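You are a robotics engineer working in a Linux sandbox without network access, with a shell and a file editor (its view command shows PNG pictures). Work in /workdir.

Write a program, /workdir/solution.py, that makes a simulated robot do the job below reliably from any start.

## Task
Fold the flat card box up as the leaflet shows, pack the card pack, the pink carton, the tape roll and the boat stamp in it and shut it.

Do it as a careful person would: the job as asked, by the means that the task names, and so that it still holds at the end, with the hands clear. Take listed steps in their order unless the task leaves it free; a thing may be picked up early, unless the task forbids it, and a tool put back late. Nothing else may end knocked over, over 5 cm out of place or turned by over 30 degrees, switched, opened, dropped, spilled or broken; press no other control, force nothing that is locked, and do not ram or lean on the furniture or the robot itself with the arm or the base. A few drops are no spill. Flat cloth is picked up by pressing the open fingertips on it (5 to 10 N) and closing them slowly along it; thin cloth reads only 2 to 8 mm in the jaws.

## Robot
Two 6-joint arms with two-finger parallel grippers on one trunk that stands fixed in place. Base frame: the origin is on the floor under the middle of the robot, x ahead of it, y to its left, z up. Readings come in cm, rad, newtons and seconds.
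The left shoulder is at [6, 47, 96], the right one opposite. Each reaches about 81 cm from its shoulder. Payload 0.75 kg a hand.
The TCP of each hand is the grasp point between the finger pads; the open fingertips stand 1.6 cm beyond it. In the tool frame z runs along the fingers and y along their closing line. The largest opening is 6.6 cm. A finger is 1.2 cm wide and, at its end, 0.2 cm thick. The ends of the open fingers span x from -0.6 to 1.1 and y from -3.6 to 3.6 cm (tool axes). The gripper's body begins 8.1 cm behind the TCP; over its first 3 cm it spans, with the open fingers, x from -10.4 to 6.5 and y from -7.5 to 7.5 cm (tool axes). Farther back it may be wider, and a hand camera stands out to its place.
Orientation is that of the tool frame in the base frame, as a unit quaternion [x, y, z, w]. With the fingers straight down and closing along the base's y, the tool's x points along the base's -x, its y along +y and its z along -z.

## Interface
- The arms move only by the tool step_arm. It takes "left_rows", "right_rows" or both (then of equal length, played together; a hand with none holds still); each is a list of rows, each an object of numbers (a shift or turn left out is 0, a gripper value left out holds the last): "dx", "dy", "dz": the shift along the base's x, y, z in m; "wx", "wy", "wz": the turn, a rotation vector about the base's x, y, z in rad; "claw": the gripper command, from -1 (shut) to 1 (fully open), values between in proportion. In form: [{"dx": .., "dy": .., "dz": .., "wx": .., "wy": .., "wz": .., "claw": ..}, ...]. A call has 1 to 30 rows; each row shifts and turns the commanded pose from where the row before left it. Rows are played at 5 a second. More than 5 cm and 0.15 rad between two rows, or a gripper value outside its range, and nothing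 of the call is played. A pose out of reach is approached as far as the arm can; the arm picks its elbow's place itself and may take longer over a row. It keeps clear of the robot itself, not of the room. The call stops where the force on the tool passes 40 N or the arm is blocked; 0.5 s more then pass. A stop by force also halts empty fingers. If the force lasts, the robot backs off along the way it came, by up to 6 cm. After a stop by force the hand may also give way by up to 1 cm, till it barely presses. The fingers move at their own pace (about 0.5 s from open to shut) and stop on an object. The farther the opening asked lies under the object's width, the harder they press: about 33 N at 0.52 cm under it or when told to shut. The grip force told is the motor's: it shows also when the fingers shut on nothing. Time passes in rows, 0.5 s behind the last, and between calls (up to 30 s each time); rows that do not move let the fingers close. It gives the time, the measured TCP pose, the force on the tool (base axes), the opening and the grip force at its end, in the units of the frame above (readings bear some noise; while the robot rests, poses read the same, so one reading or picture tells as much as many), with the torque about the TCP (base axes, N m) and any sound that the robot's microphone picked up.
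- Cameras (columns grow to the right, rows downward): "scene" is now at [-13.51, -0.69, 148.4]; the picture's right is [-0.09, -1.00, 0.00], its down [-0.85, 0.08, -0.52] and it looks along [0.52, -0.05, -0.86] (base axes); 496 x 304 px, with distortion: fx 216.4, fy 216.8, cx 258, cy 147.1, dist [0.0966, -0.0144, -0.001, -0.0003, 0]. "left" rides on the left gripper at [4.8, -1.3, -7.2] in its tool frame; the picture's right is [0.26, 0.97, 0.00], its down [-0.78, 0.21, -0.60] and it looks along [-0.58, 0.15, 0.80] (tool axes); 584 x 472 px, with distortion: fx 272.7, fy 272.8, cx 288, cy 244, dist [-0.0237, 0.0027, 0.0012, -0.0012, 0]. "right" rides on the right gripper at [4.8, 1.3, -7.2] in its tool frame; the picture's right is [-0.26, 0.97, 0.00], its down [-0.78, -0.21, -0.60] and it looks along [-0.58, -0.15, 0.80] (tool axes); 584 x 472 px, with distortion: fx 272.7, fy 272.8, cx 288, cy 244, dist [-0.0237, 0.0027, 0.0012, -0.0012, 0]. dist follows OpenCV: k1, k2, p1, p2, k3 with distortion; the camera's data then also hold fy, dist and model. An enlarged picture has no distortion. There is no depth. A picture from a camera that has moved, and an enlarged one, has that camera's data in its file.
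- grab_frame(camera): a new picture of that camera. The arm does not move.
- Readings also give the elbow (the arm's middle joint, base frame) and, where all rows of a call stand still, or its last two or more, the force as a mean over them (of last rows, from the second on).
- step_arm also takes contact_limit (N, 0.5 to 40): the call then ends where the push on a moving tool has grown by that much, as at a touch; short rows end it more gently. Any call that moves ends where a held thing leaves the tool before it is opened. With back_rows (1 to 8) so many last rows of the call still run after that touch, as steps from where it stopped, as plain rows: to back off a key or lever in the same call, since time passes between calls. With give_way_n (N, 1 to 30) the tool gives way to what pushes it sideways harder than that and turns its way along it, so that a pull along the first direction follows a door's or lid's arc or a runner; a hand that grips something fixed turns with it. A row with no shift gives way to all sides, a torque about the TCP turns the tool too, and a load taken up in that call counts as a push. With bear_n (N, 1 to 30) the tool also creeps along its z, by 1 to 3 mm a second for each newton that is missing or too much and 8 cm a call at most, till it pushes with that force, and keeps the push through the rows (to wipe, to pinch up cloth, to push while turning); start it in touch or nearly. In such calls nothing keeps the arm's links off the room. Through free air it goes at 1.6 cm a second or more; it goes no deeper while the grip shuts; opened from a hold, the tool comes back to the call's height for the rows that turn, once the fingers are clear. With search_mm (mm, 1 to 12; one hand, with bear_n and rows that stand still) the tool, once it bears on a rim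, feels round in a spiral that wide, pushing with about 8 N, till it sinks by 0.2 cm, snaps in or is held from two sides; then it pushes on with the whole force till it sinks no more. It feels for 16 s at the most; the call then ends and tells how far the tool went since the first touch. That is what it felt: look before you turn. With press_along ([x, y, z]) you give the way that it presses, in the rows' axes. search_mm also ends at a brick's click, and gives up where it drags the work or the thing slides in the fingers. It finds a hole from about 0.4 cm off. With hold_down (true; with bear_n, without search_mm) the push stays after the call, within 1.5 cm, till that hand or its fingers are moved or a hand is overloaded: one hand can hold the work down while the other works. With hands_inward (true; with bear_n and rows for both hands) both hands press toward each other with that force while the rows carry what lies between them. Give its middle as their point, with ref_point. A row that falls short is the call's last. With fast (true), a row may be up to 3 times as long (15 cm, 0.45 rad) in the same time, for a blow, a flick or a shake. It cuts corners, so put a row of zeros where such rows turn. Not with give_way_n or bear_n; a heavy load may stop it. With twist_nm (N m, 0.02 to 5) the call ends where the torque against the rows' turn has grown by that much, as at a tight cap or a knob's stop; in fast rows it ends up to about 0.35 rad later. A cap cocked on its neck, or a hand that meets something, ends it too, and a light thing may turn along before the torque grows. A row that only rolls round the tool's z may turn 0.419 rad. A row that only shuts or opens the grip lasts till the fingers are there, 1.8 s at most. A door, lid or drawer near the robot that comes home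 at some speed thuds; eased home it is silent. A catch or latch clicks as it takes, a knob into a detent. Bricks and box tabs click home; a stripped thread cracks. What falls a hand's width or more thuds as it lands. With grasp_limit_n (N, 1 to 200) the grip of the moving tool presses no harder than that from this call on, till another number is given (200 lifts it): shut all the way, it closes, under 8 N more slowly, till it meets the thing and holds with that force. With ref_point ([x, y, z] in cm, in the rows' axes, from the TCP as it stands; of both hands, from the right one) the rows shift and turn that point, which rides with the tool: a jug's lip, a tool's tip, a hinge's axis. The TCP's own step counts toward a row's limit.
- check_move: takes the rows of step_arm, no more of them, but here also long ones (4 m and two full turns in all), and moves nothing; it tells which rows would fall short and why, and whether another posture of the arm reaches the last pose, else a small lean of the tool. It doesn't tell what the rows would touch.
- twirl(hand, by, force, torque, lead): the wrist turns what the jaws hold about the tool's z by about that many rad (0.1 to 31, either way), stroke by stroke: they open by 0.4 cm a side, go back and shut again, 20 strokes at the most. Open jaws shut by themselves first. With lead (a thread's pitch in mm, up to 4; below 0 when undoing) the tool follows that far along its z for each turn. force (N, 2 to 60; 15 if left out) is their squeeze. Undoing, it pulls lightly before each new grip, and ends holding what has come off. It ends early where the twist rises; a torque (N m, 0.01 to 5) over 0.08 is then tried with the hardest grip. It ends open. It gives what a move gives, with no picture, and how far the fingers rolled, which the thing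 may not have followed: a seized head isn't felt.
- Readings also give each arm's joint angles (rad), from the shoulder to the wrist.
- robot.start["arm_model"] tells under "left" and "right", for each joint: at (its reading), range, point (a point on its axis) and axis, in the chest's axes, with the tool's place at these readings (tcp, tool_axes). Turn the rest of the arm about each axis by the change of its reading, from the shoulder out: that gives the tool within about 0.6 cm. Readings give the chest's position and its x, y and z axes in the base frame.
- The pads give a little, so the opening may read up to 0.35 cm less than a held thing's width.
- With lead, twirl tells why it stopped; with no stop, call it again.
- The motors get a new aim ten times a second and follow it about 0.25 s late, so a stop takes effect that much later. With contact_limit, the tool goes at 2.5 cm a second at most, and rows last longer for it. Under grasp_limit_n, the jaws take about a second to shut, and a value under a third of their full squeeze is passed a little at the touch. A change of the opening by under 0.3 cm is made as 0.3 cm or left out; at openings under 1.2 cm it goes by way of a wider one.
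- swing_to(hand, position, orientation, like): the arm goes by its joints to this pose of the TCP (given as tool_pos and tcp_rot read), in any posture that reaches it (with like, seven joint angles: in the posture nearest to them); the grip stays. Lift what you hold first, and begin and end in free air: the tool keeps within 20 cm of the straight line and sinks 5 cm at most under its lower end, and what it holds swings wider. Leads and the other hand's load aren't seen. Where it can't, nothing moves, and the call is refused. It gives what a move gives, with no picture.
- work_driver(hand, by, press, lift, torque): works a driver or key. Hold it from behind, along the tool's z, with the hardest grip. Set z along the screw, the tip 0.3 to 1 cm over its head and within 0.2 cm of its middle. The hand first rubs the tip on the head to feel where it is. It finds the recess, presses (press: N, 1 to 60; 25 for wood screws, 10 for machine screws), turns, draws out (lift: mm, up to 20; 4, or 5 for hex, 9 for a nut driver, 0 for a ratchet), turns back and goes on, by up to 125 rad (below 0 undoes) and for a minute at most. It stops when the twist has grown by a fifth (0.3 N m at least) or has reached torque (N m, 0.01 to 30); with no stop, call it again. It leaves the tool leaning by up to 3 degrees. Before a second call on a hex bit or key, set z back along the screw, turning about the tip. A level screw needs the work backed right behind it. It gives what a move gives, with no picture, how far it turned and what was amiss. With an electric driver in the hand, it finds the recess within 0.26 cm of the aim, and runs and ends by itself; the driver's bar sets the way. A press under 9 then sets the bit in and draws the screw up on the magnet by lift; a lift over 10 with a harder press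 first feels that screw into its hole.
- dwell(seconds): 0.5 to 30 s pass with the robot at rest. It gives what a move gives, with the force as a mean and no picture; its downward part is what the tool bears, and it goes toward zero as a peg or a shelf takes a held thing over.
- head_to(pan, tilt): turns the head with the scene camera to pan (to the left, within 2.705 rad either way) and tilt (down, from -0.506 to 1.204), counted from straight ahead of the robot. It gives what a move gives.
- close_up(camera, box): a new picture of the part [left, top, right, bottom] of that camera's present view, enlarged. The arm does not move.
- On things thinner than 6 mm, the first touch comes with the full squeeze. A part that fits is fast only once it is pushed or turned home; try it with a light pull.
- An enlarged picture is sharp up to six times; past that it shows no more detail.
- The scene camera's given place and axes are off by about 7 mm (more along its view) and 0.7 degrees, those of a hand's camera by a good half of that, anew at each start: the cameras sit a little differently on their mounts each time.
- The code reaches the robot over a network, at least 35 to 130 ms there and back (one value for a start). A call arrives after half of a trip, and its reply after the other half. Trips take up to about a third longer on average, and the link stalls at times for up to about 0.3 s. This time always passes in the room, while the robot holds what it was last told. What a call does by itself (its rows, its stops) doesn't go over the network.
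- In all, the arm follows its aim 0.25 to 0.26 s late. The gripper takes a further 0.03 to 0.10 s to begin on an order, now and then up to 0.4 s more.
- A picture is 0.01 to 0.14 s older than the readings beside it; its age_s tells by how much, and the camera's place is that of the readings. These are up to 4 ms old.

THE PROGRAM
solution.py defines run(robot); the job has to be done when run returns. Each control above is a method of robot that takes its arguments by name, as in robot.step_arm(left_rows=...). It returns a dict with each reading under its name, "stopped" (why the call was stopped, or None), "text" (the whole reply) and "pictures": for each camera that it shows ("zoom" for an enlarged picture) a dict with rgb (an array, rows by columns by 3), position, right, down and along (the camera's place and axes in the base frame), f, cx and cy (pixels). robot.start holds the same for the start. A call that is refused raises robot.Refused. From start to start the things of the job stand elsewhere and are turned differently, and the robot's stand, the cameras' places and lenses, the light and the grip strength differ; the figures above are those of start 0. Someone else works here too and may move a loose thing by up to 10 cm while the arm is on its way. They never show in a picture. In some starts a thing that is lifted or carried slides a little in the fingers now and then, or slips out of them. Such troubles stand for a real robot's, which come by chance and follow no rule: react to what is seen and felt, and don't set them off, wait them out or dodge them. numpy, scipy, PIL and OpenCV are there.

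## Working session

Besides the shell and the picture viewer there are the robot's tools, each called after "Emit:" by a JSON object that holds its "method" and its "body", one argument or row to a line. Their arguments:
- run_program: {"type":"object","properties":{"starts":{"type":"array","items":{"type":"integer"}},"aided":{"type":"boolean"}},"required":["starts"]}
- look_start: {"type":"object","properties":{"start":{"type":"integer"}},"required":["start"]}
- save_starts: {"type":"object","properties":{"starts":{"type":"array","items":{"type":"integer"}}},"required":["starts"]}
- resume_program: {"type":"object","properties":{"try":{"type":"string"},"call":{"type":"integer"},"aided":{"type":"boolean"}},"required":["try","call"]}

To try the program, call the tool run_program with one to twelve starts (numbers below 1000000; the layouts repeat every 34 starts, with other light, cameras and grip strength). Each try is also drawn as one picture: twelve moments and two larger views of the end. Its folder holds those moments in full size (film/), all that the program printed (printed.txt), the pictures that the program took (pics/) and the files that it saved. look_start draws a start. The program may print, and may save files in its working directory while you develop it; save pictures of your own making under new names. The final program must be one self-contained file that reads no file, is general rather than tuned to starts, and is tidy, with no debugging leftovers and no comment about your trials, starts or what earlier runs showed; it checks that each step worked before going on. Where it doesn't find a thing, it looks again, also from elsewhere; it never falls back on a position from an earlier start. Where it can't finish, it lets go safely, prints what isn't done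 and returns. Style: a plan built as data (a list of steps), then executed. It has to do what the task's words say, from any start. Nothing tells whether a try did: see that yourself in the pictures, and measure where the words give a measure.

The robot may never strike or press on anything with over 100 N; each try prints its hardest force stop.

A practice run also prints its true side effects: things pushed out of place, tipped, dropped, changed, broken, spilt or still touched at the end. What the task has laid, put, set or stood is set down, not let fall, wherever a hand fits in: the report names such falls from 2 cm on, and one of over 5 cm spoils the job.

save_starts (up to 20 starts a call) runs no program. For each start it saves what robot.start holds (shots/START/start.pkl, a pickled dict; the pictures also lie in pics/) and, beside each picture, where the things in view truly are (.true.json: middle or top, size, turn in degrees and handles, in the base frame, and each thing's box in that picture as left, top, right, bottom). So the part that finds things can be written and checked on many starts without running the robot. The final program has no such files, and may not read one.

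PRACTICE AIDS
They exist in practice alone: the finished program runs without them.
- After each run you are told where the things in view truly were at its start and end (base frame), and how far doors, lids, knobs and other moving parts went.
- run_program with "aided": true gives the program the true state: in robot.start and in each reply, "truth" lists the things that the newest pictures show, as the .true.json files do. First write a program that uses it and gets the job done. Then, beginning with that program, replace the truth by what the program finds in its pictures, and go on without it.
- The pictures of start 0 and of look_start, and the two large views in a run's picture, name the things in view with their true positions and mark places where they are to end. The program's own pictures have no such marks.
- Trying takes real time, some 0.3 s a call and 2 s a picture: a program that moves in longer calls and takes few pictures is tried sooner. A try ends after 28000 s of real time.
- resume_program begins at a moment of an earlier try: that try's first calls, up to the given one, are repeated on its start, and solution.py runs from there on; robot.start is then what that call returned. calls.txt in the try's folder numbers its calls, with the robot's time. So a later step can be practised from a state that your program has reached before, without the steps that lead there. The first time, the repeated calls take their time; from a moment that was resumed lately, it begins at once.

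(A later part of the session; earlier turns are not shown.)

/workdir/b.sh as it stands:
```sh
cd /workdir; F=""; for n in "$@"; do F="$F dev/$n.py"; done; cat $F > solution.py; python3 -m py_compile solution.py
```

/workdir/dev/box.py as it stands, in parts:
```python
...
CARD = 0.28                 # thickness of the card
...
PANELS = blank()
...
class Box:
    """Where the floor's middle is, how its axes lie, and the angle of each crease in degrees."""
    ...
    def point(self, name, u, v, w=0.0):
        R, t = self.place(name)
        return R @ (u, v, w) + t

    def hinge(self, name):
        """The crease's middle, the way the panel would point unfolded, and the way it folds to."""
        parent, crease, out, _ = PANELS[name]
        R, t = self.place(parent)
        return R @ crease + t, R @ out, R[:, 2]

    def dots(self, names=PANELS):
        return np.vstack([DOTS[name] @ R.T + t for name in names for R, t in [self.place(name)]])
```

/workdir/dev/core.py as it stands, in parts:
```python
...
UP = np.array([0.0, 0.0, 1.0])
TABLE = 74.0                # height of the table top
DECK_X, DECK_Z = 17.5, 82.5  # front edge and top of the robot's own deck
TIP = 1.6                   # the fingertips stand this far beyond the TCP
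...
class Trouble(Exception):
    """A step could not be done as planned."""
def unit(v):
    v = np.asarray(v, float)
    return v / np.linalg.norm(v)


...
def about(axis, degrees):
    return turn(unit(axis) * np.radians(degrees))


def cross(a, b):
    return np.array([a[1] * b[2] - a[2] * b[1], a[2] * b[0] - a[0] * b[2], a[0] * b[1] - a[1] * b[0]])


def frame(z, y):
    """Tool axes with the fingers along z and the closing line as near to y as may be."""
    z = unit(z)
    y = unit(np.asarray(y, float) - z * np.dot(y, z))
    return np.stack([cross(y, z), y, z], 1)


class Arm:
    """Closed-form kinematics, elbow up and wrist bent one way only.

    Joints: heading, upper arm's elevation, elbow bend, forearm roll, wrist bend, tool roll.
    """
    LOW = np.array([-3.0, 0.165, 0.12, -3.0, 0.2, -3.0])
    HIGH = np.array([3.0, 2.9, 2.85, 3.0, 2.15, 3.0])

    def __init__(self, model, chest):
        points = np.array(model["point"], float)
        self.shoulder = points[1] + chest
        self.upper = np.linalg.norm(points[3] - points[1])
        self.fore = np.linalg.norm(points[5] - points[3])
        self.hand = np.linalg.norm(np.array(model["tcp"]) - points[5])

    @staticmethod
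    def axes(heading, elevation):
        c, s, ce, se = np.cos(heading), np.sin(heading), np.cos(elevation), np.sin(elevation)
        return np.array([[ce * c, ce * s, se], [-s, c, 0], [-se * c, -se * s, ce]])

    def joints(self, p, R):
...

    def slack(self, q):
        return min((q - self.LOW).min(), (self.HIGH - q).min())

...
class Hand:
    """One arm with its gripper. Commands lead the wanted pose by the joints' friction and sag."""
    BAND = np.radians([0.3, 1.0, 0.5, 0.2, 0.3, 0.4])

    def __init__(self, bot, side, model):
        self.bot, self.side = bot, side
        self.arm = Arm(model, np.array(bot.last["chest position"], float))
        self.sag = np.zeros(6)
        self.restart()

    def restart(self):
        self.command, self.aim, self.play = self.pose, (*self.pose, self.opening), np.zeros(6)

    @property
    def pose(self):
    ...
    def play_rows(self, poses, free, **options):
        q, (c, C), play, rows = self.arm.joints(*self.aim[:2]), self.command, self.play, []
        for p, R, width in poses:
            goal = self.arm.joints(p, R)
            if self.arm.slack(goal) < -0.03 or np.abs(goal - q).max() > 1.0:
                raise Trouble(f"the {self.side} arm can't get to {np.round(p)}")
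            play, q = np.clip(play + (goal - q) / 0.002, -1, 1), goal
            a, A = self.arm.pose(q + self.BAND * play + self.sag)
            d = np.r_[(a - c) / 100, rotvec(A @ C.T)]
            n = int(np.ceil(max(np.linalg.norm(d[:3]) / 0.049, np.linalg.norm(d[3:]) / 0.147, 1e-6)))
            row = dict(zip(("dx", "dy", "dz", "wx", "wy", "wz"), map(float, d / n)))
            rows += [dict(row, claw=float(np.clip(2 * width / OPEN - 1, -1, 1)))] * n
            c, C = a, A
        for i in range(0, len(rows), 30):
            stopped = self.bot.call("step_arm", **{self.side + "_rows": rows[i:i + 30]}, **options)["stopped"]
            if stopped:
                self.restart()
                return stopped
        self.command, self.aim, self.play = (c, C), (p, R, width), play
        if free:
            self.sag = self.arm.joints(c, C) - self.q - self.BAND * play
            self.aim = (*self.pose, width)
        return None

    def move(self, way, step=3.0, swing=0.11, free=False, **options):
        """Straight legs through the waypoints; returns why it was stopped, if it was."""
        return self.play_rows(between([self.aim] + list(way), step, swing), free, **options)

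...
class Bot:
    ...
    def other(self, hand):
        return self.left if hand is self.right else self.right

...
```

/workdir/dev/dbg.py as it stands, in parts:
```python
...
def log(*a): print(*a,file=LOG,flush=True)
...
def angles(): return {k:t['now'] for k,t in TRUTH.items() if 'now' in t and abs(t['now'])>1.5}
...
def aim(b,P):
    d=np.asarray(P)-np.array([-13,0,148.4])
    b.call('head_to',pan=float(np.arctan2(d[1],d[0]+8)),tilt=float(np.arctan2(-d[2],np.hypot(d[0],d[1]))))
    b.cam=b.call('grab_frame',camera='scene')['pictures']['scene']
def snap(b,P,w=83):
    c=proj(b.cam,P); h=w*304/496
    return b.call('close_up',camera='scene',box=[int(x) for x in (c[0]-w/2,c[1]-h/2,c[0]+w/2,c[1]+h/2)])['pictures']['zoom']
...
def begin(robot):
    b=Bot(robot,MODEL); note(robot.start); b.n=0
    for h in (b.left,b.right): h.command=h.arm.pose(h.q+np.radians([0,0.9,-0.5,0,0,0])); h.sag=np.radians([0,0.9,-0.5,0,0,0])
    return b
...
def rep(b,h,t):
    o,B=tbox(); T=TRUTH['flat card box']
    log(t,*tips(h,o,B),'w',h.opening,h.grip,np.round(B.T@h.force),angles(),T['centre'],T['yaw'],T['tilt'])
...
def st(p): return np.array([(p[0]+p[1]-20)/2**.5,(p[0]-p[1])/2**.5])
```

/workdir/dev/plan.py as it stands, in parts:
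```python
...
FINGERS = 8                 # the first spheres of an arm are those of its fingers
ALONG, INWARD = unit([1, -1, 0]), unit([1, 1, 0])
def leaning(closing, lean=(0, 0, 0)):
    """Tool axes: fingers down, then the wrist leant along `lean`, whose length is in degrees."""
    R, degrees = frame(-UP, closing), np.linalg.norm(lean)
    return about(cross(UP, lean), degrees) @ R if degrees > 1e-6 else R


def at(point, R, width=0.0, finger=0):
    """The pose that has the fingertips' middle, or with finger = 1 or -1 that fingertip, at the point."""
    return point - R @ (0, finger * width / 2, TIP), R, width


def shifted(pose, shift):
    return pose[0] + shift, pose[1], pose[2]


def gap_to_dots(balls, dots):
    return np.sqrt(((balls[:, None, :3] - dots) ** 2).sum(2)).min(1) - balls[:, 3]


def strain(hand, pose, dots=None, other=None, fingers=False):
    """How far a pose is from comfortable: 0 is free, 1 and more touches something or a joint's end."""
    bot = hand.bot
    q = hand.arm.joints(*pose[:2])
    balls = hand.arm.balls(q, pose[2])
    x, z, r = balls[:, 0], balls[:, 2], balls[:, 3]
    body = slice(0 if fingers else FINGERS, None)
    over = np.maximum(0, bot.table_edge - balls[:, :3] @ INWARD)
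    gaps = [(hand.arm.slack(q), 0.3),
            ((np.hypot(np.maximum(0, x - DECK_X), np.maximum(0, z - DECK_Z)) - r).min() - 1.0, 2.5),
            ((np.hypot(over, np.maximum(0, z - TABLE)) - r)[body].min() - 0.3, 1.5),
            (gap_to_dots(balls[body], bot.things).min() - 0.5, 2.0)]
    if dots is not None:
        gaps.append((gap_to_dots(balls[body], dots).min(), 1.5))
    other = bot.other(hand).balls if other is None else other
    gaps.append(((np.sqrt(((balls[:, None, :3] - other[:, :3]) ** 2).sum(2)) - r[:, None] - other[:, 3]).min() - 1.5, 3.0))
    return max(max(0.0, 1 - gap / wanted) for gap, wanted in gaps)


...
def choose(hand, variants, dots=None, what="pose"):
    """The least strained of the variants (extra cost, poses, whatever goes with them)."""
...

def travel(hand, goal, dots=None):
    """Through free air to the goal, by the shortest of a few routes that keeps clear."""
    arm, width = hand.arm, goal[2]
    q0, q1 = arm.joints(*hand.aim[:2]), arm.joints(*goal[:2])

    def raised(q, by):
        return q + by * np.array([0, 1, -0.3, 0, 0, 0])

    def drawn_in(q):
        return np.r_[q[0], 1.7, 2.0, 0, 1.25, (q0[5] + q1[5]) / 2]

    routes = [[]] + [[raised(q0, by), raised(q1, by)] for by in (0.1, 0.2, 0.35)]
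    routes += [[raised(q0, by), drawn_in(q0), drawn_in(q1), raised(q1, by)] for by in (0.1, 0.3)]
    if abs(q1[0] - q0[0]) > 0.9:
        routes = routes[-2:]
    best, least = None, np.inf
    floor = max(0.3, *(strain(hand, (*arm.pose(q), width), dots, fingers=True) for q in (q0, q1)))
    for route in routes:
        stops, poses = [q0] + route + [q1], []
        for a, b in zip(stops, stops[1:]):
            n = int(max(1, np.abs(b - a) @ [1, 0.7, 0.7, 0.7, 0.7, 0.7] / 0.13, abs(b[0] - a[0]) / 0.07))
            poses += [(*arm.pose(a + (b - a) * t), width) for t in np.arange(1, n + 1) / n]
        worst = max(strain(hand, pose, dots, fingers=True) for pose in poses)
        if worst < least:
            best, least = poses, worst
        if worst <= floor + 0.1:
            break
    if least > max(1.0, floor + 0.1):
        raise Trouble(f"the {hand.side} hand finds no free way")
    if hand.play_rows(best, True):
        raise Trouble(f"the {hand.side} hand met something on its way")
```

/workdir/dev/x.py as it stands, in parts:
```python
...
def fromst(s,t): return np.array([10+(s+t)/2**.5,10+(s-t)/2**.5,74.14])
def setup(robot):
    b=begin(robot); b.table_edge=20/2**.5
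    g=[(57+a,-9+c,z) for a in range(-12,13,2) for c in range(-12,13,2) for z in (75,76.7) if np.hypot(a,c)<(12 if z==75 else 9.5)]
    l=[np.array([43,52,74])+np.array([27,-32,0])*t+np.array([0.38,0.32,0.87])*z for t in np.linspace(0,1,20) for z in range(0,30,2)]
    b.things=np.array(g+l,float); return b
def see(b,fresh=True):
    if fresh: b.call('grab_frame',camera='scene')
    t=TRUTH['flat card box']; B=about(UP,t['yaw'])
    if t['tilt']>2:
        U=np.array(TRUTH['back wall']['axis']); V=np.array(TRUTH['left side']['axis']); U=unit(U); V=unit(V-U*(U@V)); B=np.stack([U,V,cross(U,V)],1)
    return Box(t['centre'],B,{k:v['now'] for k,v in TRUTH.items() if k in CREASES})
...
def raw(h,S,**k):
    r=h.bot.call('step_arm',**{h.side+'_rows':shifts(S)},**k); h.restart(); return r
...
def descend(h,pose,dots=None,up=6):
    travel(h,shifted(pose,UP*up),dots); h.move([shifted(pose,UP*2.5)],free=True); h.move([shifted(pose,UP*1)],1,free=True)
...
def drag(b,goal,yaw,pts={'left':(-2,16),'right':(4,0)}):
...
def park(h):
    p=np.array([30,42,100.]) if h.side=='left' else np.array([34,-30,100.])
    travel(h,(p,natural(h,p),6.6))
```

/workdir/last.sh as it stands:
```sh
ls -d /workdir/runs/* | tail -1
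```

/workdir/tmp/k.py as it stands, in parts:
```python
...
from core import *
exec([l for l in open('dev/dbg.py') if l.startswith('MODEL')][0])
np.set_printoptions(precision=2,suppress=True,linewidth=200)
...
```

```bash
cd /workdir; python3 - <<'E'
s=open('dev/core.py').read()
s=s.replace('''    BAND = np.radians([0.3, 1.0, 0.5, 0.2, 0.3, 0.4])

''','''
''')
s=s.replace('''        self.sag = np.zeros(6)
        self.restart()
''','''        self.sag = np.radians([0, 0.9, -0.5, 0, 0, 0])
        self.band = np.radians([0.2, 0.65, 0.35, 0.2, 0.25, 0.3])
        self.doubt = np.array([np.diag(np.radians([2.0, band]) ** 2) for band in (0.1, 0.25, 0.15, 0.1, 0.1, 0.1)])
        self.restart()
        self.learnt_at = self.q
''')
s=s.replace("self.BAND * play + self.sag","self.band * play + self.sag")
s=s.replace('''            self.sag = self.arm.joints(c, C) - self.q - self.BAND * play
            self.aim = (*self.pose, width)
        return None
''','''            self.learn()
        return None

    def learn(self):
        """Update sag and friction band of each joint from where a move through free air has ended."""
        q = self.q
        self.doubt[:, 0, 0] += np.radians(0.05 + 1.0 * np.abs(q - self.learnt_at).max()) ** 2
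        h = np.c_[np.ones(6), self.play]
        gain = np.einsum("jab,jb->ja", self.doubt, h)
        gain /= (gain * h).sum(1, keepdims=True) + np.radians(0.12) ** 2
        miss = self.arm.joints(*self.command) - q - self.sag - self.band * self.play
        self.band = np.clip(self.band + gain[:, 1] * miss, 0, np.radians(1.3))
        self.sag = self.arm.joints(*self.command) - q - self.band * self.play
        self.doubt -= np.einsum("ja,jb,jbc->jac", gain, h, self.doubt)
        self.aim, self.learnt_at = (*self.pose, self.aim[2]), q
''')
s=s.replace('''        self.command, self.aim, self.play = self.pose, (*self.pose, self.opening), np.zeros(6)
''','''        self.command, self.aim, self.play = self.pose, (*self.pose, self.opening), np.zeros(6)
        self.doubt[:, 0, 0] += np.radians(2.0) ** 2
''')
open('dev/core.py','w').write(s)
s=open('dev/dbg.py').read()
s=s.replace("; h.sag=np.radians([0,0.9,-0.5,0,0,0])","")
open('dev/dbg.py','w').write(s)
E
cat >> dev/x.py <<'E'
def jaw(c,E,N,th,s,w,skew,flip,off=0):
    """hand along the panel at angle th, tips s from the crease point c"""
    A=cross(E,N); Q=about(A,th-90); R=Q@about(E,skew)@frame(-N,E*flip)
    return at(c+Q@(N*s+E*off),R,w)
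def settle(h,pose,tol=0.2):
    for k in range(4):
        h.move([pose],1,free=True); e=np.linalg.norm(h.pose[0]-pose[0])
        if e<tol: break
    log('   settled',k,round(e,2),np.degrees(h.band))
E
cat > dev/e14.py <<'E'
def sides(b):
    L,H=b.left,b.right; X=see(b); aim(b,X.middle-[5,5,0])
    drag(b,fromst(5,19),-55)
    park(L)
    X=see(b); log(st(X.middle),b.n)
    c,E,N=X.hinge('right side'); V=X.axes[:,1]; c=c-V*4.9; c2=c+V*7
    e=45
    def way(sk,fl): return [jaw(c,E,N,e,5,6.6,sk,fl,2.3),jaw(c,E,N,e,1.2,0,sk,fl)]+[jaw(c2,E,N,t,1.2,0,sk,fl) for t in (45,70,90,115,138)]
    _,_,sk,fl=choose(H,[(abs(sk)/100,way(sk,fl),sk,fl) for sk in range(-30,31,5) for fl in (1,-1)])
    def pose(c,th,s,w,off=0): return jaw(c,E,N,th,s,w,sk,fl,off)
    travel(H,pose(c+UP*5,e,5.5,6.6,2.3)); settle(H,pose(c,e,5,6.6,2.3))
    H.move([pose(c,e,1.6,6.6,2.3)],1); rep(b,H,'in')
    H.move([pose(c,e,1.2,2,0.5),pose(c,e,1.2,0),pose(c,e,1.2,0),pose(c,e,1.2,0)],0.4); rep(b,H,'shut')
    H.move([pose(c+UP*.5,e+15,1.2,0),pose(c2+UP*.5,e+25,1.2,0)],1); c=c2; rep(b,H,'moved')
    H.move([pose(c,t,1.1,0) for t in np.linspace(70,138,6)]); rep(b,H,'top')
    H.move([pose(c,t,1.2,0) for t in np.linspace(138,45,6)]); rep(b,H,'tilt')
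    X=see(b); snap(b,X.middle,160); c,E,N=X.hinge('left side'); tilt=np.degrees(np.arcsin(E[2])); log('tilt',tilt,b.n)
    E=unit(E*[1,1,0]); N=UP; V=X.axes[:,1]; c=c+V*2; c2=c+UP*(74.14-c[2])+E*1.2; e=tilt+33
    def way(sk,fl): return [jaw(c,E,N,e,6,6.6,sk,fl,1.4),jaw(c,E,N,e,1.2,0,sk,fl)]+[jaw(c2,E,N,t,1.2,0,sk,fl) for t in (75,90,115,138)]
    _,_,sk,fl=choose(L,[(abs(sk)/100,way(sk,fl),sk,fl) for sk in range(-30,31,5) for fl in (1,-1)])
    travel(L,pose(c,e,8,6.6,1.4),X.dots()); settle(L,pose(c,e,6,6.6,1.4))
    L.move([pose(c,e,1.4,6.6,1.4)],1); rep(b,L,'in')
    L.move([pose(c,e,1.2,2,0.3),pose(c,e,1.2,0),pose(c,e,1.2,0),pose(c,e,1.2,0)],0.4); rep(b,L,'shut')
    p,R=H.pose; H.move([(p,R,3.5)]*2+[(p-R[:,2]*6+UP*1,R,3.5)],free=True); rep(b,H,'out'); park(H)
    L.move([pose(c+(c2-c)*t,e+(75-e)*t,1.2,0) for t in (.3,.6,1)],1); c=c2; rep(b,L,'down')
    L.move([pose(c,t,1.1,0) for t in np.linspace(75,138,6)]); rep(b,L,'top')
    L.move([pose(c,t,1.2,0) for t in np.linspace(138,72,6)]); L.move([pose(c,72,1.2,3)]*2+[pose(c,72,7,3)],free=True); rep(b,L,'out')
    X=see(b); snap(b,X.middle,160); log('calls',b.n)
def go(robot):
    sides(setup(robot))
E
./b.sh core box plan dbg x e14
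```

```text
(no output)
```

Emit:
{"method": "run_program", "body": {
  "starts": [1],
  "aided": true
}}

```text
start 1: the program ran to its end; ended at 53 s after 28 calls; force stops 0; side effects: order box right side is still touched; order box right front ear is still touched; picture: runs/029_start1/film.png
truly, at the start (base frame, cm): flat card box middle [37.4, 11.7, 74.1], turned -44.0 degrees; card pack middle [59.2, -4.0, 75.7], turned -43.0 degrees; flat card box inside top [37.5, 11.8, 74.3], turned -44.0 degrees; pink carton middle [65.4, -10.5, 75.7], turned -54.0 degrees; tape roll middle [52.0, -10.2, 75.7], turned 133.0 degrees; boat stamp middle [57.8, -16.4, 75.7], turned -37.0 degrees; flat card box right front ear middle [38.8, -2.3, 74.1], turned to -0.0 degrees (shut 90.0, open 0.0); flat card box left front ear middle [23.4, 12.8, 74.1], turned to -0.0 degrees (shut 90.0, open 0.0); flat card box front wall middle [31.3, 5.4, 74.1], turned to -0.0 degrees (shut 90.0, open 0.0); flat card box wall top middle [29.5, 3.6, 74.1], turned to -0.0 degrees (shut 90.0, open 0.0); flat card box inner wall middle [27.8, 1.9, 74.1], turned to 0.0 degrees (shut 90.0, open 0.0); flat card box left side middle [29.7, 19.3, 74.1], turned to 0.0 degrees (shut 90.0, open 0.0); flat card box left back ear middle [35.8, 25.5, 74.1], turned to 0.0 degrees (shut 90.0, open 0.0); flat card box right side middle [45.2, 4.2, 74.1], turned to 0.0 degrees (shut 90.0, open 0.0); flat card box back wall middle [43.6, 18.0, 74.1], turned to -0.0 degrees (shut 90.0, open 0.0); goods board middle [58.0, -10.0, 74.4], turned -47.0 degrees
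truly, at the end (base frame, cm): flat card box middle [32.7, 4.8, 74.8], turned -47.0 degrees; card pack middle [59.2, -4.0, 75.7], turned -43.0 degrees; flat card box inside top [32.8, 4.9, 75.0], turned -47.0 degrees; pink carton middle [65.4, -10.5, 75.7], turned -54.0 degrees; tape roll middle [52.0, -10.2, 75.7], turned 133.0 degrees; boat stamp middle [57.8, -16.4, 75.7], turned -37.0 degrees; flat card box right front ear middle [32.7, -8.6, 75.8], turned to 6.6 degrees (shut 90.0, open 0.0); flat card box right side middle [39.4, -2.7, 76.4], turned to 51.0 degrees (shut 90.0, open 0.0); flat card box front wall middle [26.3, -1.2, 74.2], turned to 4.9 degrees (shut 90.0, open 0.0); flat card box wall top middle [24.4, -2.9, 74.2], turned to -0.2 degrees (shut 90.0, open 0.0); flat card box inner wall middle [22.6, -4.6, 74.3], turned to 0.7 degrees (shut 90.0, open 0.0); flat card box right back ear middle [45.8, 3.3, 77.1], turned to 0.4 degrees (shut 90.0, open 0.0); flat card box back wall middle [39.2, 10.8, 75.5], turned to -1.3 degrees (shut 90.0, open 0.0); flat card box left front ear middle [18.8, 6.5, 74.3], turned to 2.6 degrees (shut 90.0, open 0.0); flat card box left side middle [25.3, 12.7, 75.0], turned to 1.2 degrees (shut 90.0, open 0.0); goods board middle [58.0, -10.0, 74.4], turned -47.0 degrees
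truly, parts that move: flat card box right front ear turns from 90 (shut) to 0 (open) degrees: -0 at the start, -0 to 19 on the way, 6.6 at the end; flat card box left front ear turns from 90 (shut) to 0 (open) degrees: -0 at the start, -1.8 to 4.3 on the way, 2.6 at the end; flat card box front wall turns from 90 (shut) to 0 (open) degrees: -0 at the start, -8 to 4.9 on the way, 4.9 at the end; flat card box wall top turns from 90 (shut) to 0 (open) degrees: -0 at the start, -0.2 to 0.6 on the way, -0.2 at the end; flat card box inner wall turns from 90 (shut) to 0 (open) degrees: 0 at the start, 0 to 0.7 on the way, 0.7 at the end; flat card box left side turns from 90 (shut) to 0 (open) degrees: 0 at the start, 0 to 1.4 on the way, 1.2 at the end; flat card box left back ear turns from 90 (shut) to 0 (open) degrees: 0 at the start, 0 to 0.3 on the way, 0.3 at the end; flat card box right side turns from 90 (shut) to 0 (open) degrees: 0 at the start, 0 to 129.2 on the way, 51 at the end
```

```bash
cd /workdir; cat $(./last.sh)/log.txt | cut -c1-260
```

```text
drag [20.58 18.17] -44.0
left [-1.8  14.92  0.17] [-1.8  14.92  0.17] w 0.0 19.0 [-9.  2.  9.] {} [29.4, 1.2, 74.1] -51.0 0
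right [ 3.95 -0.98  0.22] [ 3.95 -0.98  0.22] w 0.0 19.1 [-2. 11. 10.] {} [29.4, 1.2, 74.1] -51.0 0
drag [ 7.42 20.01] -51.0
left [-1.99 14.82  0.18] [-1.99 14.82  0.18] w 0.0 18.6 [-9.  3. 10.] {} [27.4, -0.2, 74.1] -54.0 0
right [ 3.99 -1.12  0.22] [ 3.99 -1.12  0.22] w 0.0 18.9 [1. 8. 9.] {} [27.4, -0.2, 74.1] -54.0 0
drag [ 5.02 19.45] -54.0
[ 4.81 19.37] 19
   chose pose 0.1 0.44 (10, -1)
   settled 0 0.09 [0.17 0.6  0.34 0.16 0.22 0.22]
in [ 9.05 -4.84  2.  ] [13.64 -4.81 -2.7 ] w 6.57 0.1 [ 1. -5.  4.] {} [27.1, -0.2, 74.1] -54.0 0
shut [ 9.94 -5.3   0.97] [10.1  -5.34  0.8 ] w 0.23 21.0 [ 1.  5. -6.] {'right front ear': 19.0, 'left front ear': -1.8, 'right side': 48.3} [24.6, 0.0, 75.2] -41.0 20
moved [ 9.91 -6.88  1.75] [10.11 -6.92  1.69] w 0.21 20.1 [-0. -9.  3.] {'right front ear': 10.2, 'left front ear': 4.3, 'front wall': 4.7, 'right side': 74.0} [31.9, 5.5, 76.7] -44.0 14
top [10.59 -7.97  2.12] [10.81 -8.07  2.4 ] w 0.36 23.2 [  5. -10.   8.] {'right front ear': 12.1, 'front wall': -8.0, 'right side': 129.2} [31.1, 7.8, 75.4] -37.0 4
tilt [ 9.97 -5.62  2.09] [10.12 -5.64  1.94] w 0.21 19.9 [ 0.  1. 11.] {'right front ear': 6.6, 'left front ear': 2.6, 'front wall': 4.9, 'right side': 51.2} [32.7, 4.8, 74.8] -47.0 5
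tilt 0.5742897779804816 28
TROUBLE the left hand has no room for the pose
```

```bash
cd /workdir; python3 - <<'E'
s=open('dev/core.py').read()
s=s.replace('''    def slack(self, q):''','''    def give(self, q, force):
        """How far (cm) the command has to lie beyond the fingertips for them to push with this force (N)."""
        def tips(q):
            p, R = self.pose(q)
            return p + TIP * R[:, 2]
        J = np.array([(tips(q + d) - tips(q)) / 0.1 for d in np.eye(6) * 1e-3]).T
        return 100 * J @ (J.T @ force / self.STIFFNESS)

    def slack(self, q):''')
s=s.replace('''    HIGH = np.array([3.0, 2.9, 2.85, 3.0, 2.15, 3.0])
''','''    HIGH = np.array([3.0, 2.9, 2.85, 3.0, 2.15, 3.0])
    STIFFNESS = np.array([250, 250, 280, 150, 200, 150])    # N m per rad
''')
open('dev/core.py','w').write(s)
s=open('dev/plan.py').read()
a=s.index('def strain('); b=s.index('def travel(')
s=s[:a]+'''def crowding(balls, others):
    gaps = np.sqrt(((balls[:, None, :3] - others[:, :3]) ** 2).sum(2)) - balls[:, 3:] - others[:, 3]
    return max(0.0, 1 - (gaps.min() - 1.0) / 3.0)


def strain(hand, pose, dots=None, fingers=False):
    """How cramped a pose is (0 is free, 1 touches the room, the box or a joint's end), and the arm's spheres."""
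    bot = hand.bot
    q = hand.arm.joints(*pose[:2])
    balls = hand.arm.balls(q, pose[2])
    x, z, r = balls[:, 0], balls[:, 2], balls[:, 3]
    body = slice(0 if fingers else FINGERS, None)
    beside = np.maximum(0, bot.table_edge - balls[:, :3] @ INWARD)
    gaps = [(hand.arm.slack(q), 0.3),
            ((np.hypot(np.maximum(0, x - DECK_X), np.maximum(0, z - DECK_Z)) - r).min() - 1.0, 2.5),
            ((np.hypot(beside, np.maximum(0, z - TABLE)) - r)[body].min() - 0.3, 1.5),
            (gap_to_dots(balls[body], bot.things).min() - 0.5, 2.0)]
    if dots is not None:
        gaps.append((gap_to_dots(balls[body], dots).min(), 1.5))
    hand.why = int(np.argmax([1 - gap / wanted for gap, wanted in gaps]))
    return max(max(0.0, 1 - gap / wanted) for gap, wanted in gaps), balls


def rate(hand, make, settings, dots=None):
    """The workable settings of a stroke, best first: (cost, setting, spheres swept).

    `settings` holds pairs of an extra cost and the arguments with which `make` gives the stroke's poses.
    """
    rated, why = [], [0] * 6
    for extra, setting in settings:
        worst, swept, q0 = 0.0, [], None
        for pose in make(*setting):
            q = hand.arm.joints(*pose[:2])
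            cramped, balls = strain(hand, pose, dots)
            worst, q0 = max(worst, cramped, 0 if q0 is None else np.abs(q - q0).max() - 1.2), q
            swept.append(balls)
            if worst >= 1:
                why[hand.why if cramped >= 1 else 5] += 1
                break
        else:
            rated.append((extra + worst ** 2, setting, np.vstack(swept)))
    if not rated: log('   none fits', hand.side, why)
    return sorted(rated, key=lambda r: r[0])


def best_pair(firsts, seconds, what):
    """The settings for two hands that cost least together and keep the hands apart."""
    best, least = None, np.inf
    for a in firsts:
        for b in seconds:
            if a[0] + b[0] >= least:
                break
            crowded = crowding(a[2], b[2])
            if crowded < 1 and a[0] + b[0] + crowded ** 2 < least:
                best, least, parts = (a[1], b[1]), a[0] + b[0] + crowded ** 2, (a[0], b[0], crowded)
    if best is None:
        raise Trouble(f"there is no room to {what}")
    log('   chose', what, np.array(parts), best)
    return best


def choose(hand, make, settings, dots, what):
    """The best setting of a stroke while the other hand stays where it is."""
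    return best_pair(rate(hand, make, settings, dots), [(0, None, hand.bot.other(hand).balls)], what)[0]


'''+s[b:]
s=s.replace('''    floor = max(0.3, *(strain(hand, (*arm.pose(q), width), dots, fingers=True) for q in (q0, q1)))
''','''    others = hand.bot.other(hand).balls

    def cramped(pose):
        own, balls = strain(hand, pose, dots, fingers=True)
        return max(own, crowding(balls, others))

    floor = max(0.3, *(cramped((*arm.pose(q), width)) for q in (q0, q1)))
''').replace("worst = max(strain(hand, pose, dots, fingers=True) for pose in poses)","worst = max(map(cramped, poses))")
open('dev/plan.py','w').write(s)
E
cat >> dev/x.py <<'E'
def heading(a): return np.array([np.cos(np.radians(a)),np.sin(np.radians(a)),0])
def holder(X,panel):
    def make(u,v,tilt,toward,spin): return [at(X.point(panel,u,v,CARD/2),leaning(heading(spin),heading(toward)*tilt))]
    return make
def holder_settings(spots):
    leans=[(0,0)]+[(t,a) for t in (15,30) for a in range(0,360,45)]
    return [(cost+t/150,(u,v,t,a,spin)) for cost,u,v in spots for t,a in leans for spin in range(0,360,45)]
def press(h,N,**k):
    d=unit(h.arm.give(h.q,-UP)); return raw(h,[Z]*10,bear_n=N,press_along=[float(x) for x in d],**k)
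def hold(h,pose,X,N=20):
    descend(h,pose,X.dots()); press(h,N,hold_down=True); rep(h.bot,h,'hold')
def letgo(h,by=8):
    p,R=h.pose; h.move([(p-R[:,2]*by*.5+UP*by*.5,R,0)],free=True)
def pusher(X,name,v,length,start,end=172,grab=1.4,w=4):
    c,E,N=X.hinge(name); A=cross(E,N); c=c+X.axes[:,1]*v
    def make(lean0,lean1,skew,flip):
        def pose(th,back=0):
            lean=np.interp(th,[45,110],[lean0,lean1]); R=about(A,-lean)@about(E,skew)@frame(-N,E*flip); Q=about(A,th); down=about(A,-lean)@-N
            P=c+Q@(E*length-N*CARD/2)+down*grab if th<90-lean else c+Q@(E*(length-grab)-N*CARD/2)
            return at(P+E*back,R,w,flip)
        return [pose(start,2.5)]+[pose(t) for t in np.linspace(start,end,int((end-start)/12)+2)]
    return make
def push_side(b,h,name,v,spots,under=False):
    X=see(b); g=b.other(h); th=X.angles[name]; start=-8 if under else th-10
    leans=[(0,45),(0.1,38)] if under else [(0,25),(.02,35),(.05,15)]
    S=[(c+abs(sk)/100+abs(l1-20)/200,(l0,l1,sk,fl)) for c,l0 in leans for l1 in (10,25,40) for sk in range(-30,31,10) for fl in (1,-1)]
    others=[n for n in PANELS if not n.startswith(name.split()[0])]
    ps,hs=best_pair(rate(h,pusher(X,name,v,4.33,start),S,X.dots(others)),rate(g,holder(X,'floor'),holder_settings(spots),X.dots()),'push '+name)
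    way=pusher(X,name,v,4.33,start)(*ps); travel(h,shifted(way[0],UP*7),X.dots())
    hold(g,holder(X,'floor')(*hs)[0],X); X=see(b); way=pusher(X,name,v,4.33,start)(*ps)
    h.move([shifted(way[0],UP*2)],free=True); settle(h,way[0]); n=len(way)
    for a,z in ((1,n//3),(n//3,2*n//3),(2*n//3,n)):
        h.move(way[a:z],0.7); rep(b,h,'push')
    press(h,22); rep(b,h,'press'); snap(b,X.middle,160)
    p,R=h.pose; c,E,N=X.hinge(name)
    h.move([(p+UP*3,R,4),(p+UP*5+E*3,R,4),(p+UP*9+E*3,R,4)],free=True); rep(b,h,'free')
E
cat > dev/e14.py <<'E'
def sides(b):
    L,H=b.left,b.right; X=see(b); aim(b,X.middle-[5,5,0])
    drag(b,fromst(5.5,19),-55)
    push_side(b,H,'right side',-5.2,[(0,-3,4),(0.02,-6,4),(.02,-1,5)],True); letgo(L); park(L); log('calls',b.n)
    X=see(b); c,E,N=X.hinge('right side'); th=X.angles['right side']; V=X.axes[:,1]; c=c+V*1.5
    Y=Box(fromst(13,21),about(UP,-45),X.angles); c2,E2,_=Y.hinge('right side'); c2=c2+Y.axes[:,1]*1.5
    def make(sk,fl): return [jaw(c,E,N,th,6,4,sk,fl),jaw(c,E,N,th,1.4,4,sk,fl),jaw(c2,E2,N,th,1.4,0,sk,fl),jaw(c2,E2,N,th-30,1.4,0,sk,fl)]
    way=make(*choose(H,make,[(abs(sk)/100,(sk,fl)) for sk in range(-30,31,5) for fl in (1,-1)],None,'carry'))
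    travel(H,shifted(way[0],UP*2),X.dots()); settle(H,way[0]); H.move([way[1]]+[(*way[1][:2],0)]*4,1); rep(b,H,'grasp')
    H.move(way[2:3],1); rep(b,H,'moved'); H.move(way[3:],1,0.06); rep(b,H,'tilt')
    X=see(b); snap(b,X.middle,160); c,E,N=X.hinge('left side'); tilt=np.degrees(np.arcsin(E[2])); log('tilt',tilt,b.n)
    E=unit(E*[1,1,0]); N=UP; V=X.axes[:,1]; c=c+V*2; c2=c+UP*(74.14-c[2])+E*2; e=tilt+32
    def make(sk,fl): return [jaw(c,E,N,e,6,6.6,sk,fl,1.4),jaw(c,E,N,e,1.2,0,sk,fl)]+[jaw(c2,E,N,t,1.2,0,sk,fl) for t in (80,90,115,130)]
    sk,fl=best_pair(rate(L,make,[(abs(sk)/100,(sk,fl)) for sk in range(-30,31,5) for fl in (1,-1)]),[(0,None,np.array([[0,0,0,0]]))],'scoop')[0]
    def pose(c,th,s,w,off=0): return jaw(c,E,N,th,s,w,sk,fl,off)
    travel(L,pose(c,e,8,6.6,1.4),X.dots()); settle(L,pose(c,e,6,6.6,1.4))
    L.move([pose(c,e,1.4,6.6,1.4)],1); rep(b,L,'in')
    L.move([pose(c,e,1.2,2,0.3),pose(c,e,1.2,0),pose(c,e,1.2,0),pose(c,e,1.2,0)],0.4); rep(b,L,'shut')
    p,R=H.pose; H.move([(p,R,3.5)]*2+[(p-R[:,2]*6+UP*1,R,3.5)],free=True); rep(b,H,'out'); park(H)
    L.move([pose(c+(c2-c)*t,e+(80-e)*t,1.2,0) for t in (.3,.6,1)],1); c=c2; rep(b,L,'down')
    L.move([pose(c,t,1.1,0) for t in np.linspace(80,130,6)]); rep(b,L,'top')
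    L.move([pose(c,t,1.2,0) for t in np.linspace(130,70,6)]); L.move([pose(c,70,1.2,3)]*2+[pose(c,70,7,3)],free=True); rep(b,L,'out')
    X=see(b); snap(b,X.middle,160); log('calls',b.n)
    push_side(b,L,'left side',1,[(0,4,-4),(.02,5,0)]); log('calls',b.n)
def go(robot):
    sides(setup(robot))
E
./b.sh core box plan dbg x e14
```

```text
(no output)
```

Emit:
{"method": "run_program", "body": {
  "starts": [1],
  "aided": true
}}

```text
start 1: the program ran to its end; ended at 67 s after 38 calls; force stops 1, the hardest at 48 N; side effects: none; picture: runs/030_start1/film.png
truly, at the start (base frame, cm): flat card box middle [37.4, 11.7, 74.1], turned -44.0 degrees; card pack middle [59.2, -4.0, 75.7], turned -43.0 degrees; flat card box inside top [37.5, 11.8, 74.3], turned -44.0 degrees; pink carton middle [65.4, -10.5, 75.7], turned -54.0 degrees; tape roll middle [52.0, -10.2, 75.7], turned 133.0 degrees; boat stamp middle [57.8, -16.4, 75.7], turned -37.0 degrees; flat card box right front ear middle [38.8, -2.3, 74.1], turned to -0.0 degrees (shut 90.0, open 0.0); flat card box left front ear middle [23.4, 12.8, 74.1], turned to -0.0 degrees (shut 90.0, open 0.0); flat card box front wall middle [31.3, 5.4, 74.1], turned to -0.0 degrees (shut 90.0, open 0.0); flat card box wall top middle [29.5, 3.6, 74.1], turned to -0.0 degrees (shut 90.0, open 0.0); flat card box inner wall middle [27.8, 1.9, 74.1], turned to 0.0 degrees (shut 90.0, open 0.0); flat card box left side middle [29.7, 19.3, 74.1], turned to 0.0 degrees (shut 90.0, open 0.0); flat card box left back ear middle [35.8, 25.5, 74.1], turned to 0.0 degrees (shut 90.0, open 0.0); flat card box right side middle [45.2, 4.2, 74.1], turned to 0.0 degrees (shut 90.0, open 0.0); flat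 card box back wall middle [43.6, 18.0, 74.1], turned to -0.0 degrees (shut 90.0, open 0.0); goods board middle [58.0, -10.0, 74.4], turned -47.0 degrees
truly, at the end (base frame, cm): flat card box middle [26.0, 3.6, 74.2], turned -59.0 degrees; card pack middle [59.2, -4.0, 75.7], turned -43.0 degrees; flat card box inside top [26.1, 3.7, 74.3], turned -59.0 degrees; pink carton middle [65.4, -10.5, 75.7], turned -54.0 degrees; tape roll middle [52.0, -10.2, 75.7], turned 133.0 degrees; boat stamp middle [57.8, -16.4, 75.7], turned -37.0 degrees; flat card box right side middle [31.5, -5.5, 75.0], turned to 24.5 degrees (shut 90.0, open 0.0); flat card box right front ear middle [23.8, -10.2, 75.0], turned to -1.2 degrees (shut 90.0, open 0.0); flat card box right back ear middle [39.0, -0.9, 75.1], turned to 0.4 degrees (shut 90.0, open 0.0); flat card box front wall middle [18.4, -1.0, 74.1], turned to -0.2 degrees (shut 90.0, open 0.0); flat card box wall top middle [16.3, -2.3, 74.1], turned to -0.0 degrees (shut 90.0, open 0.0); flat card box back wall middle [33.5, 8.2, 74.2], turned to 0.0 degrees (shut 90.0, open 0.0); flat card box inner wall middle [14.2, -3.6, 74.1], turned to -0.0 degrees (shut 90.0, open 0.0); flat card box right lid wing middle [45.9, 4.3, 74.2], turned to 0.4 degrees (shut 90.0, open 0.0); flat card box lid middle [40.6, 12.5, 74.2], turned to -0.0 degrees (shut 90.0, open 0.0); flat card box left side middle [20.3, 12.8, 74.2], turned to 1.3 degrees (shut 90.0, open 0.0)
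truly, parts that move: flat card box right front ear turns from 90 (shut) to 0 (open) degrees: -0 at the start, -5.7 to -0 on the way, -1.2 at the end; flat card box left front ear turns from 90 (shut) to 0 (open) degrees: -0 at the start, -0 to -0 on the way, -0 at the end; flat card box front wall turns from 90 (shut) to 0 (open) degrees: -0 at the start, -0.2 to 0.1 on the way, -0.2 at the end; flat card box wall top turns from 90 (shut) to 0 (open) degrees: -0 at the start, -0 to -0 on the way, -0 at the end; flat card box inner wall turns from 90 (shut) to 0 (open) degrees: 0 at the start, 0 to 0 on the way, -0 at the end; flat card box left side turns from 90 (shut) to 0 (open) degrees: 0 at the start, 0 to 7.8 on the way, 1.3 at the end; flat card box left back ear turns from 90 (shut) to 0 (open) degrees: 0 at the start, 0 to 0.5 on the way, 0.5 at the end; flat card box right side turns from 90 (shut) to 0 (open) degrees: 0 at the start, -0.1 to 42.5 on the way, 24.5 at the end
```

```bash
cd /workdir; cat $(./last.sh)/log.txt | tail -n +8 | cut -c1-260
```

```text
   chose push right side [0.03 0.02 0.  ] ((45, 25, 0, -1), (-6, 4, 0, 0, 135))
hold [-6.84  4.07  0.18] [-6.84  4.07  0.18] w 0.0 18.6 [ 2.  0. 27.] {} [27.5, 0.2, 74.1] -54.0 0
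STOP stopped in row 1 (right hand): the force on the tool passed its limit at 48 N (the readings are from after the
   settled 3 0.46 [0.19 0.74 0.36 0.03 0.28 0.36]
push [ 9.66 -4.88  3.54] [12.63 -5.36  0.76] w 4.09 1.2 [ 3.  6. -8.] {'right front ear': -1.6, 'right side': 3.3} [28.0, 0.7, 74.3] -50.0 1
push [ 8.37 -3.6   3.8 ] [12.2  -4.31  2.07] w 4.26 5.6 [12. -4. -5.] {'left side': 7.8, 'right side': 17.7, 'back wall': 2.2} [27.9, 0.8, 75.3] -50.0 8
push [ 7.46 -2.84  2.03] [11.23 -2.75  0.44] w 4.09 1.0 [ 6. -8.  6.] {'left side': 2.4, 'right side': 42.5} [25.9, 3.5, 74.5] -59.0 2
press [ 7.67 -2.74  2.09] [11.29 -2.67  0.46] w 3.97 0.0 [ 8. -6. 31.] {'left side': 2.6, 'right side': 40.4} [25.9, 3.6, 74.6] -59.0 3
free [10.79 -1.67  9.27] [14.52 -1.82  7.75] w 4.03 0.0 [-1.  0. -7.] {'right side': 24.5} [26.0, 3.6, 74.2] -59.0 0
calls 37
   none fits right [0, 0, 26, 0, 0, 0]
TROUBLE there is no room to carry
```

```bash
cd /workdir; ls; ls dev; wc -l dev/*.py; ls runs | tail -5
```

```text
__pycache__
b.sh
dev
last.sh
mont.py
pics
runs
shots
solution.py
start0
tmp
vis.py
box.py
core.py
dbg.py
e1.py
e10.py
e11.py
e12.py
e13.py
e14.py
e15.py
e2.py
e3.py
e4.py
e5.py
e6.py
e7.py
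e8.py
e9.py
kin.py
lib0.py
plan.py
rec.py
x.py
   97 dev/box.py
  223 dev/core.py
   51 dev/dbg.py
   23 dev/e1.py
   23 dev/e10.py
   43 dev/e11.py
   31 dev/e12.py
   31 dev/e13.py
   26 dev/e14.py
   13 dev/e15.py
   23 dev/e2.py
   36 dev/e3.py
   28 dev/e4.py
   29 dev/e5.py
   43 dev/e6.py
   43 dev/e7.py
   63 dev/e8.py
   59 dev/e9.py
   23 dev/kin.py
   91 dev/lib0.py
  130 dev/plan.py
    5 dev/rec.py
   95 dev/x.py
 1229 total
026_start1
027_start1
028_start1
029_start1
030_start1
```

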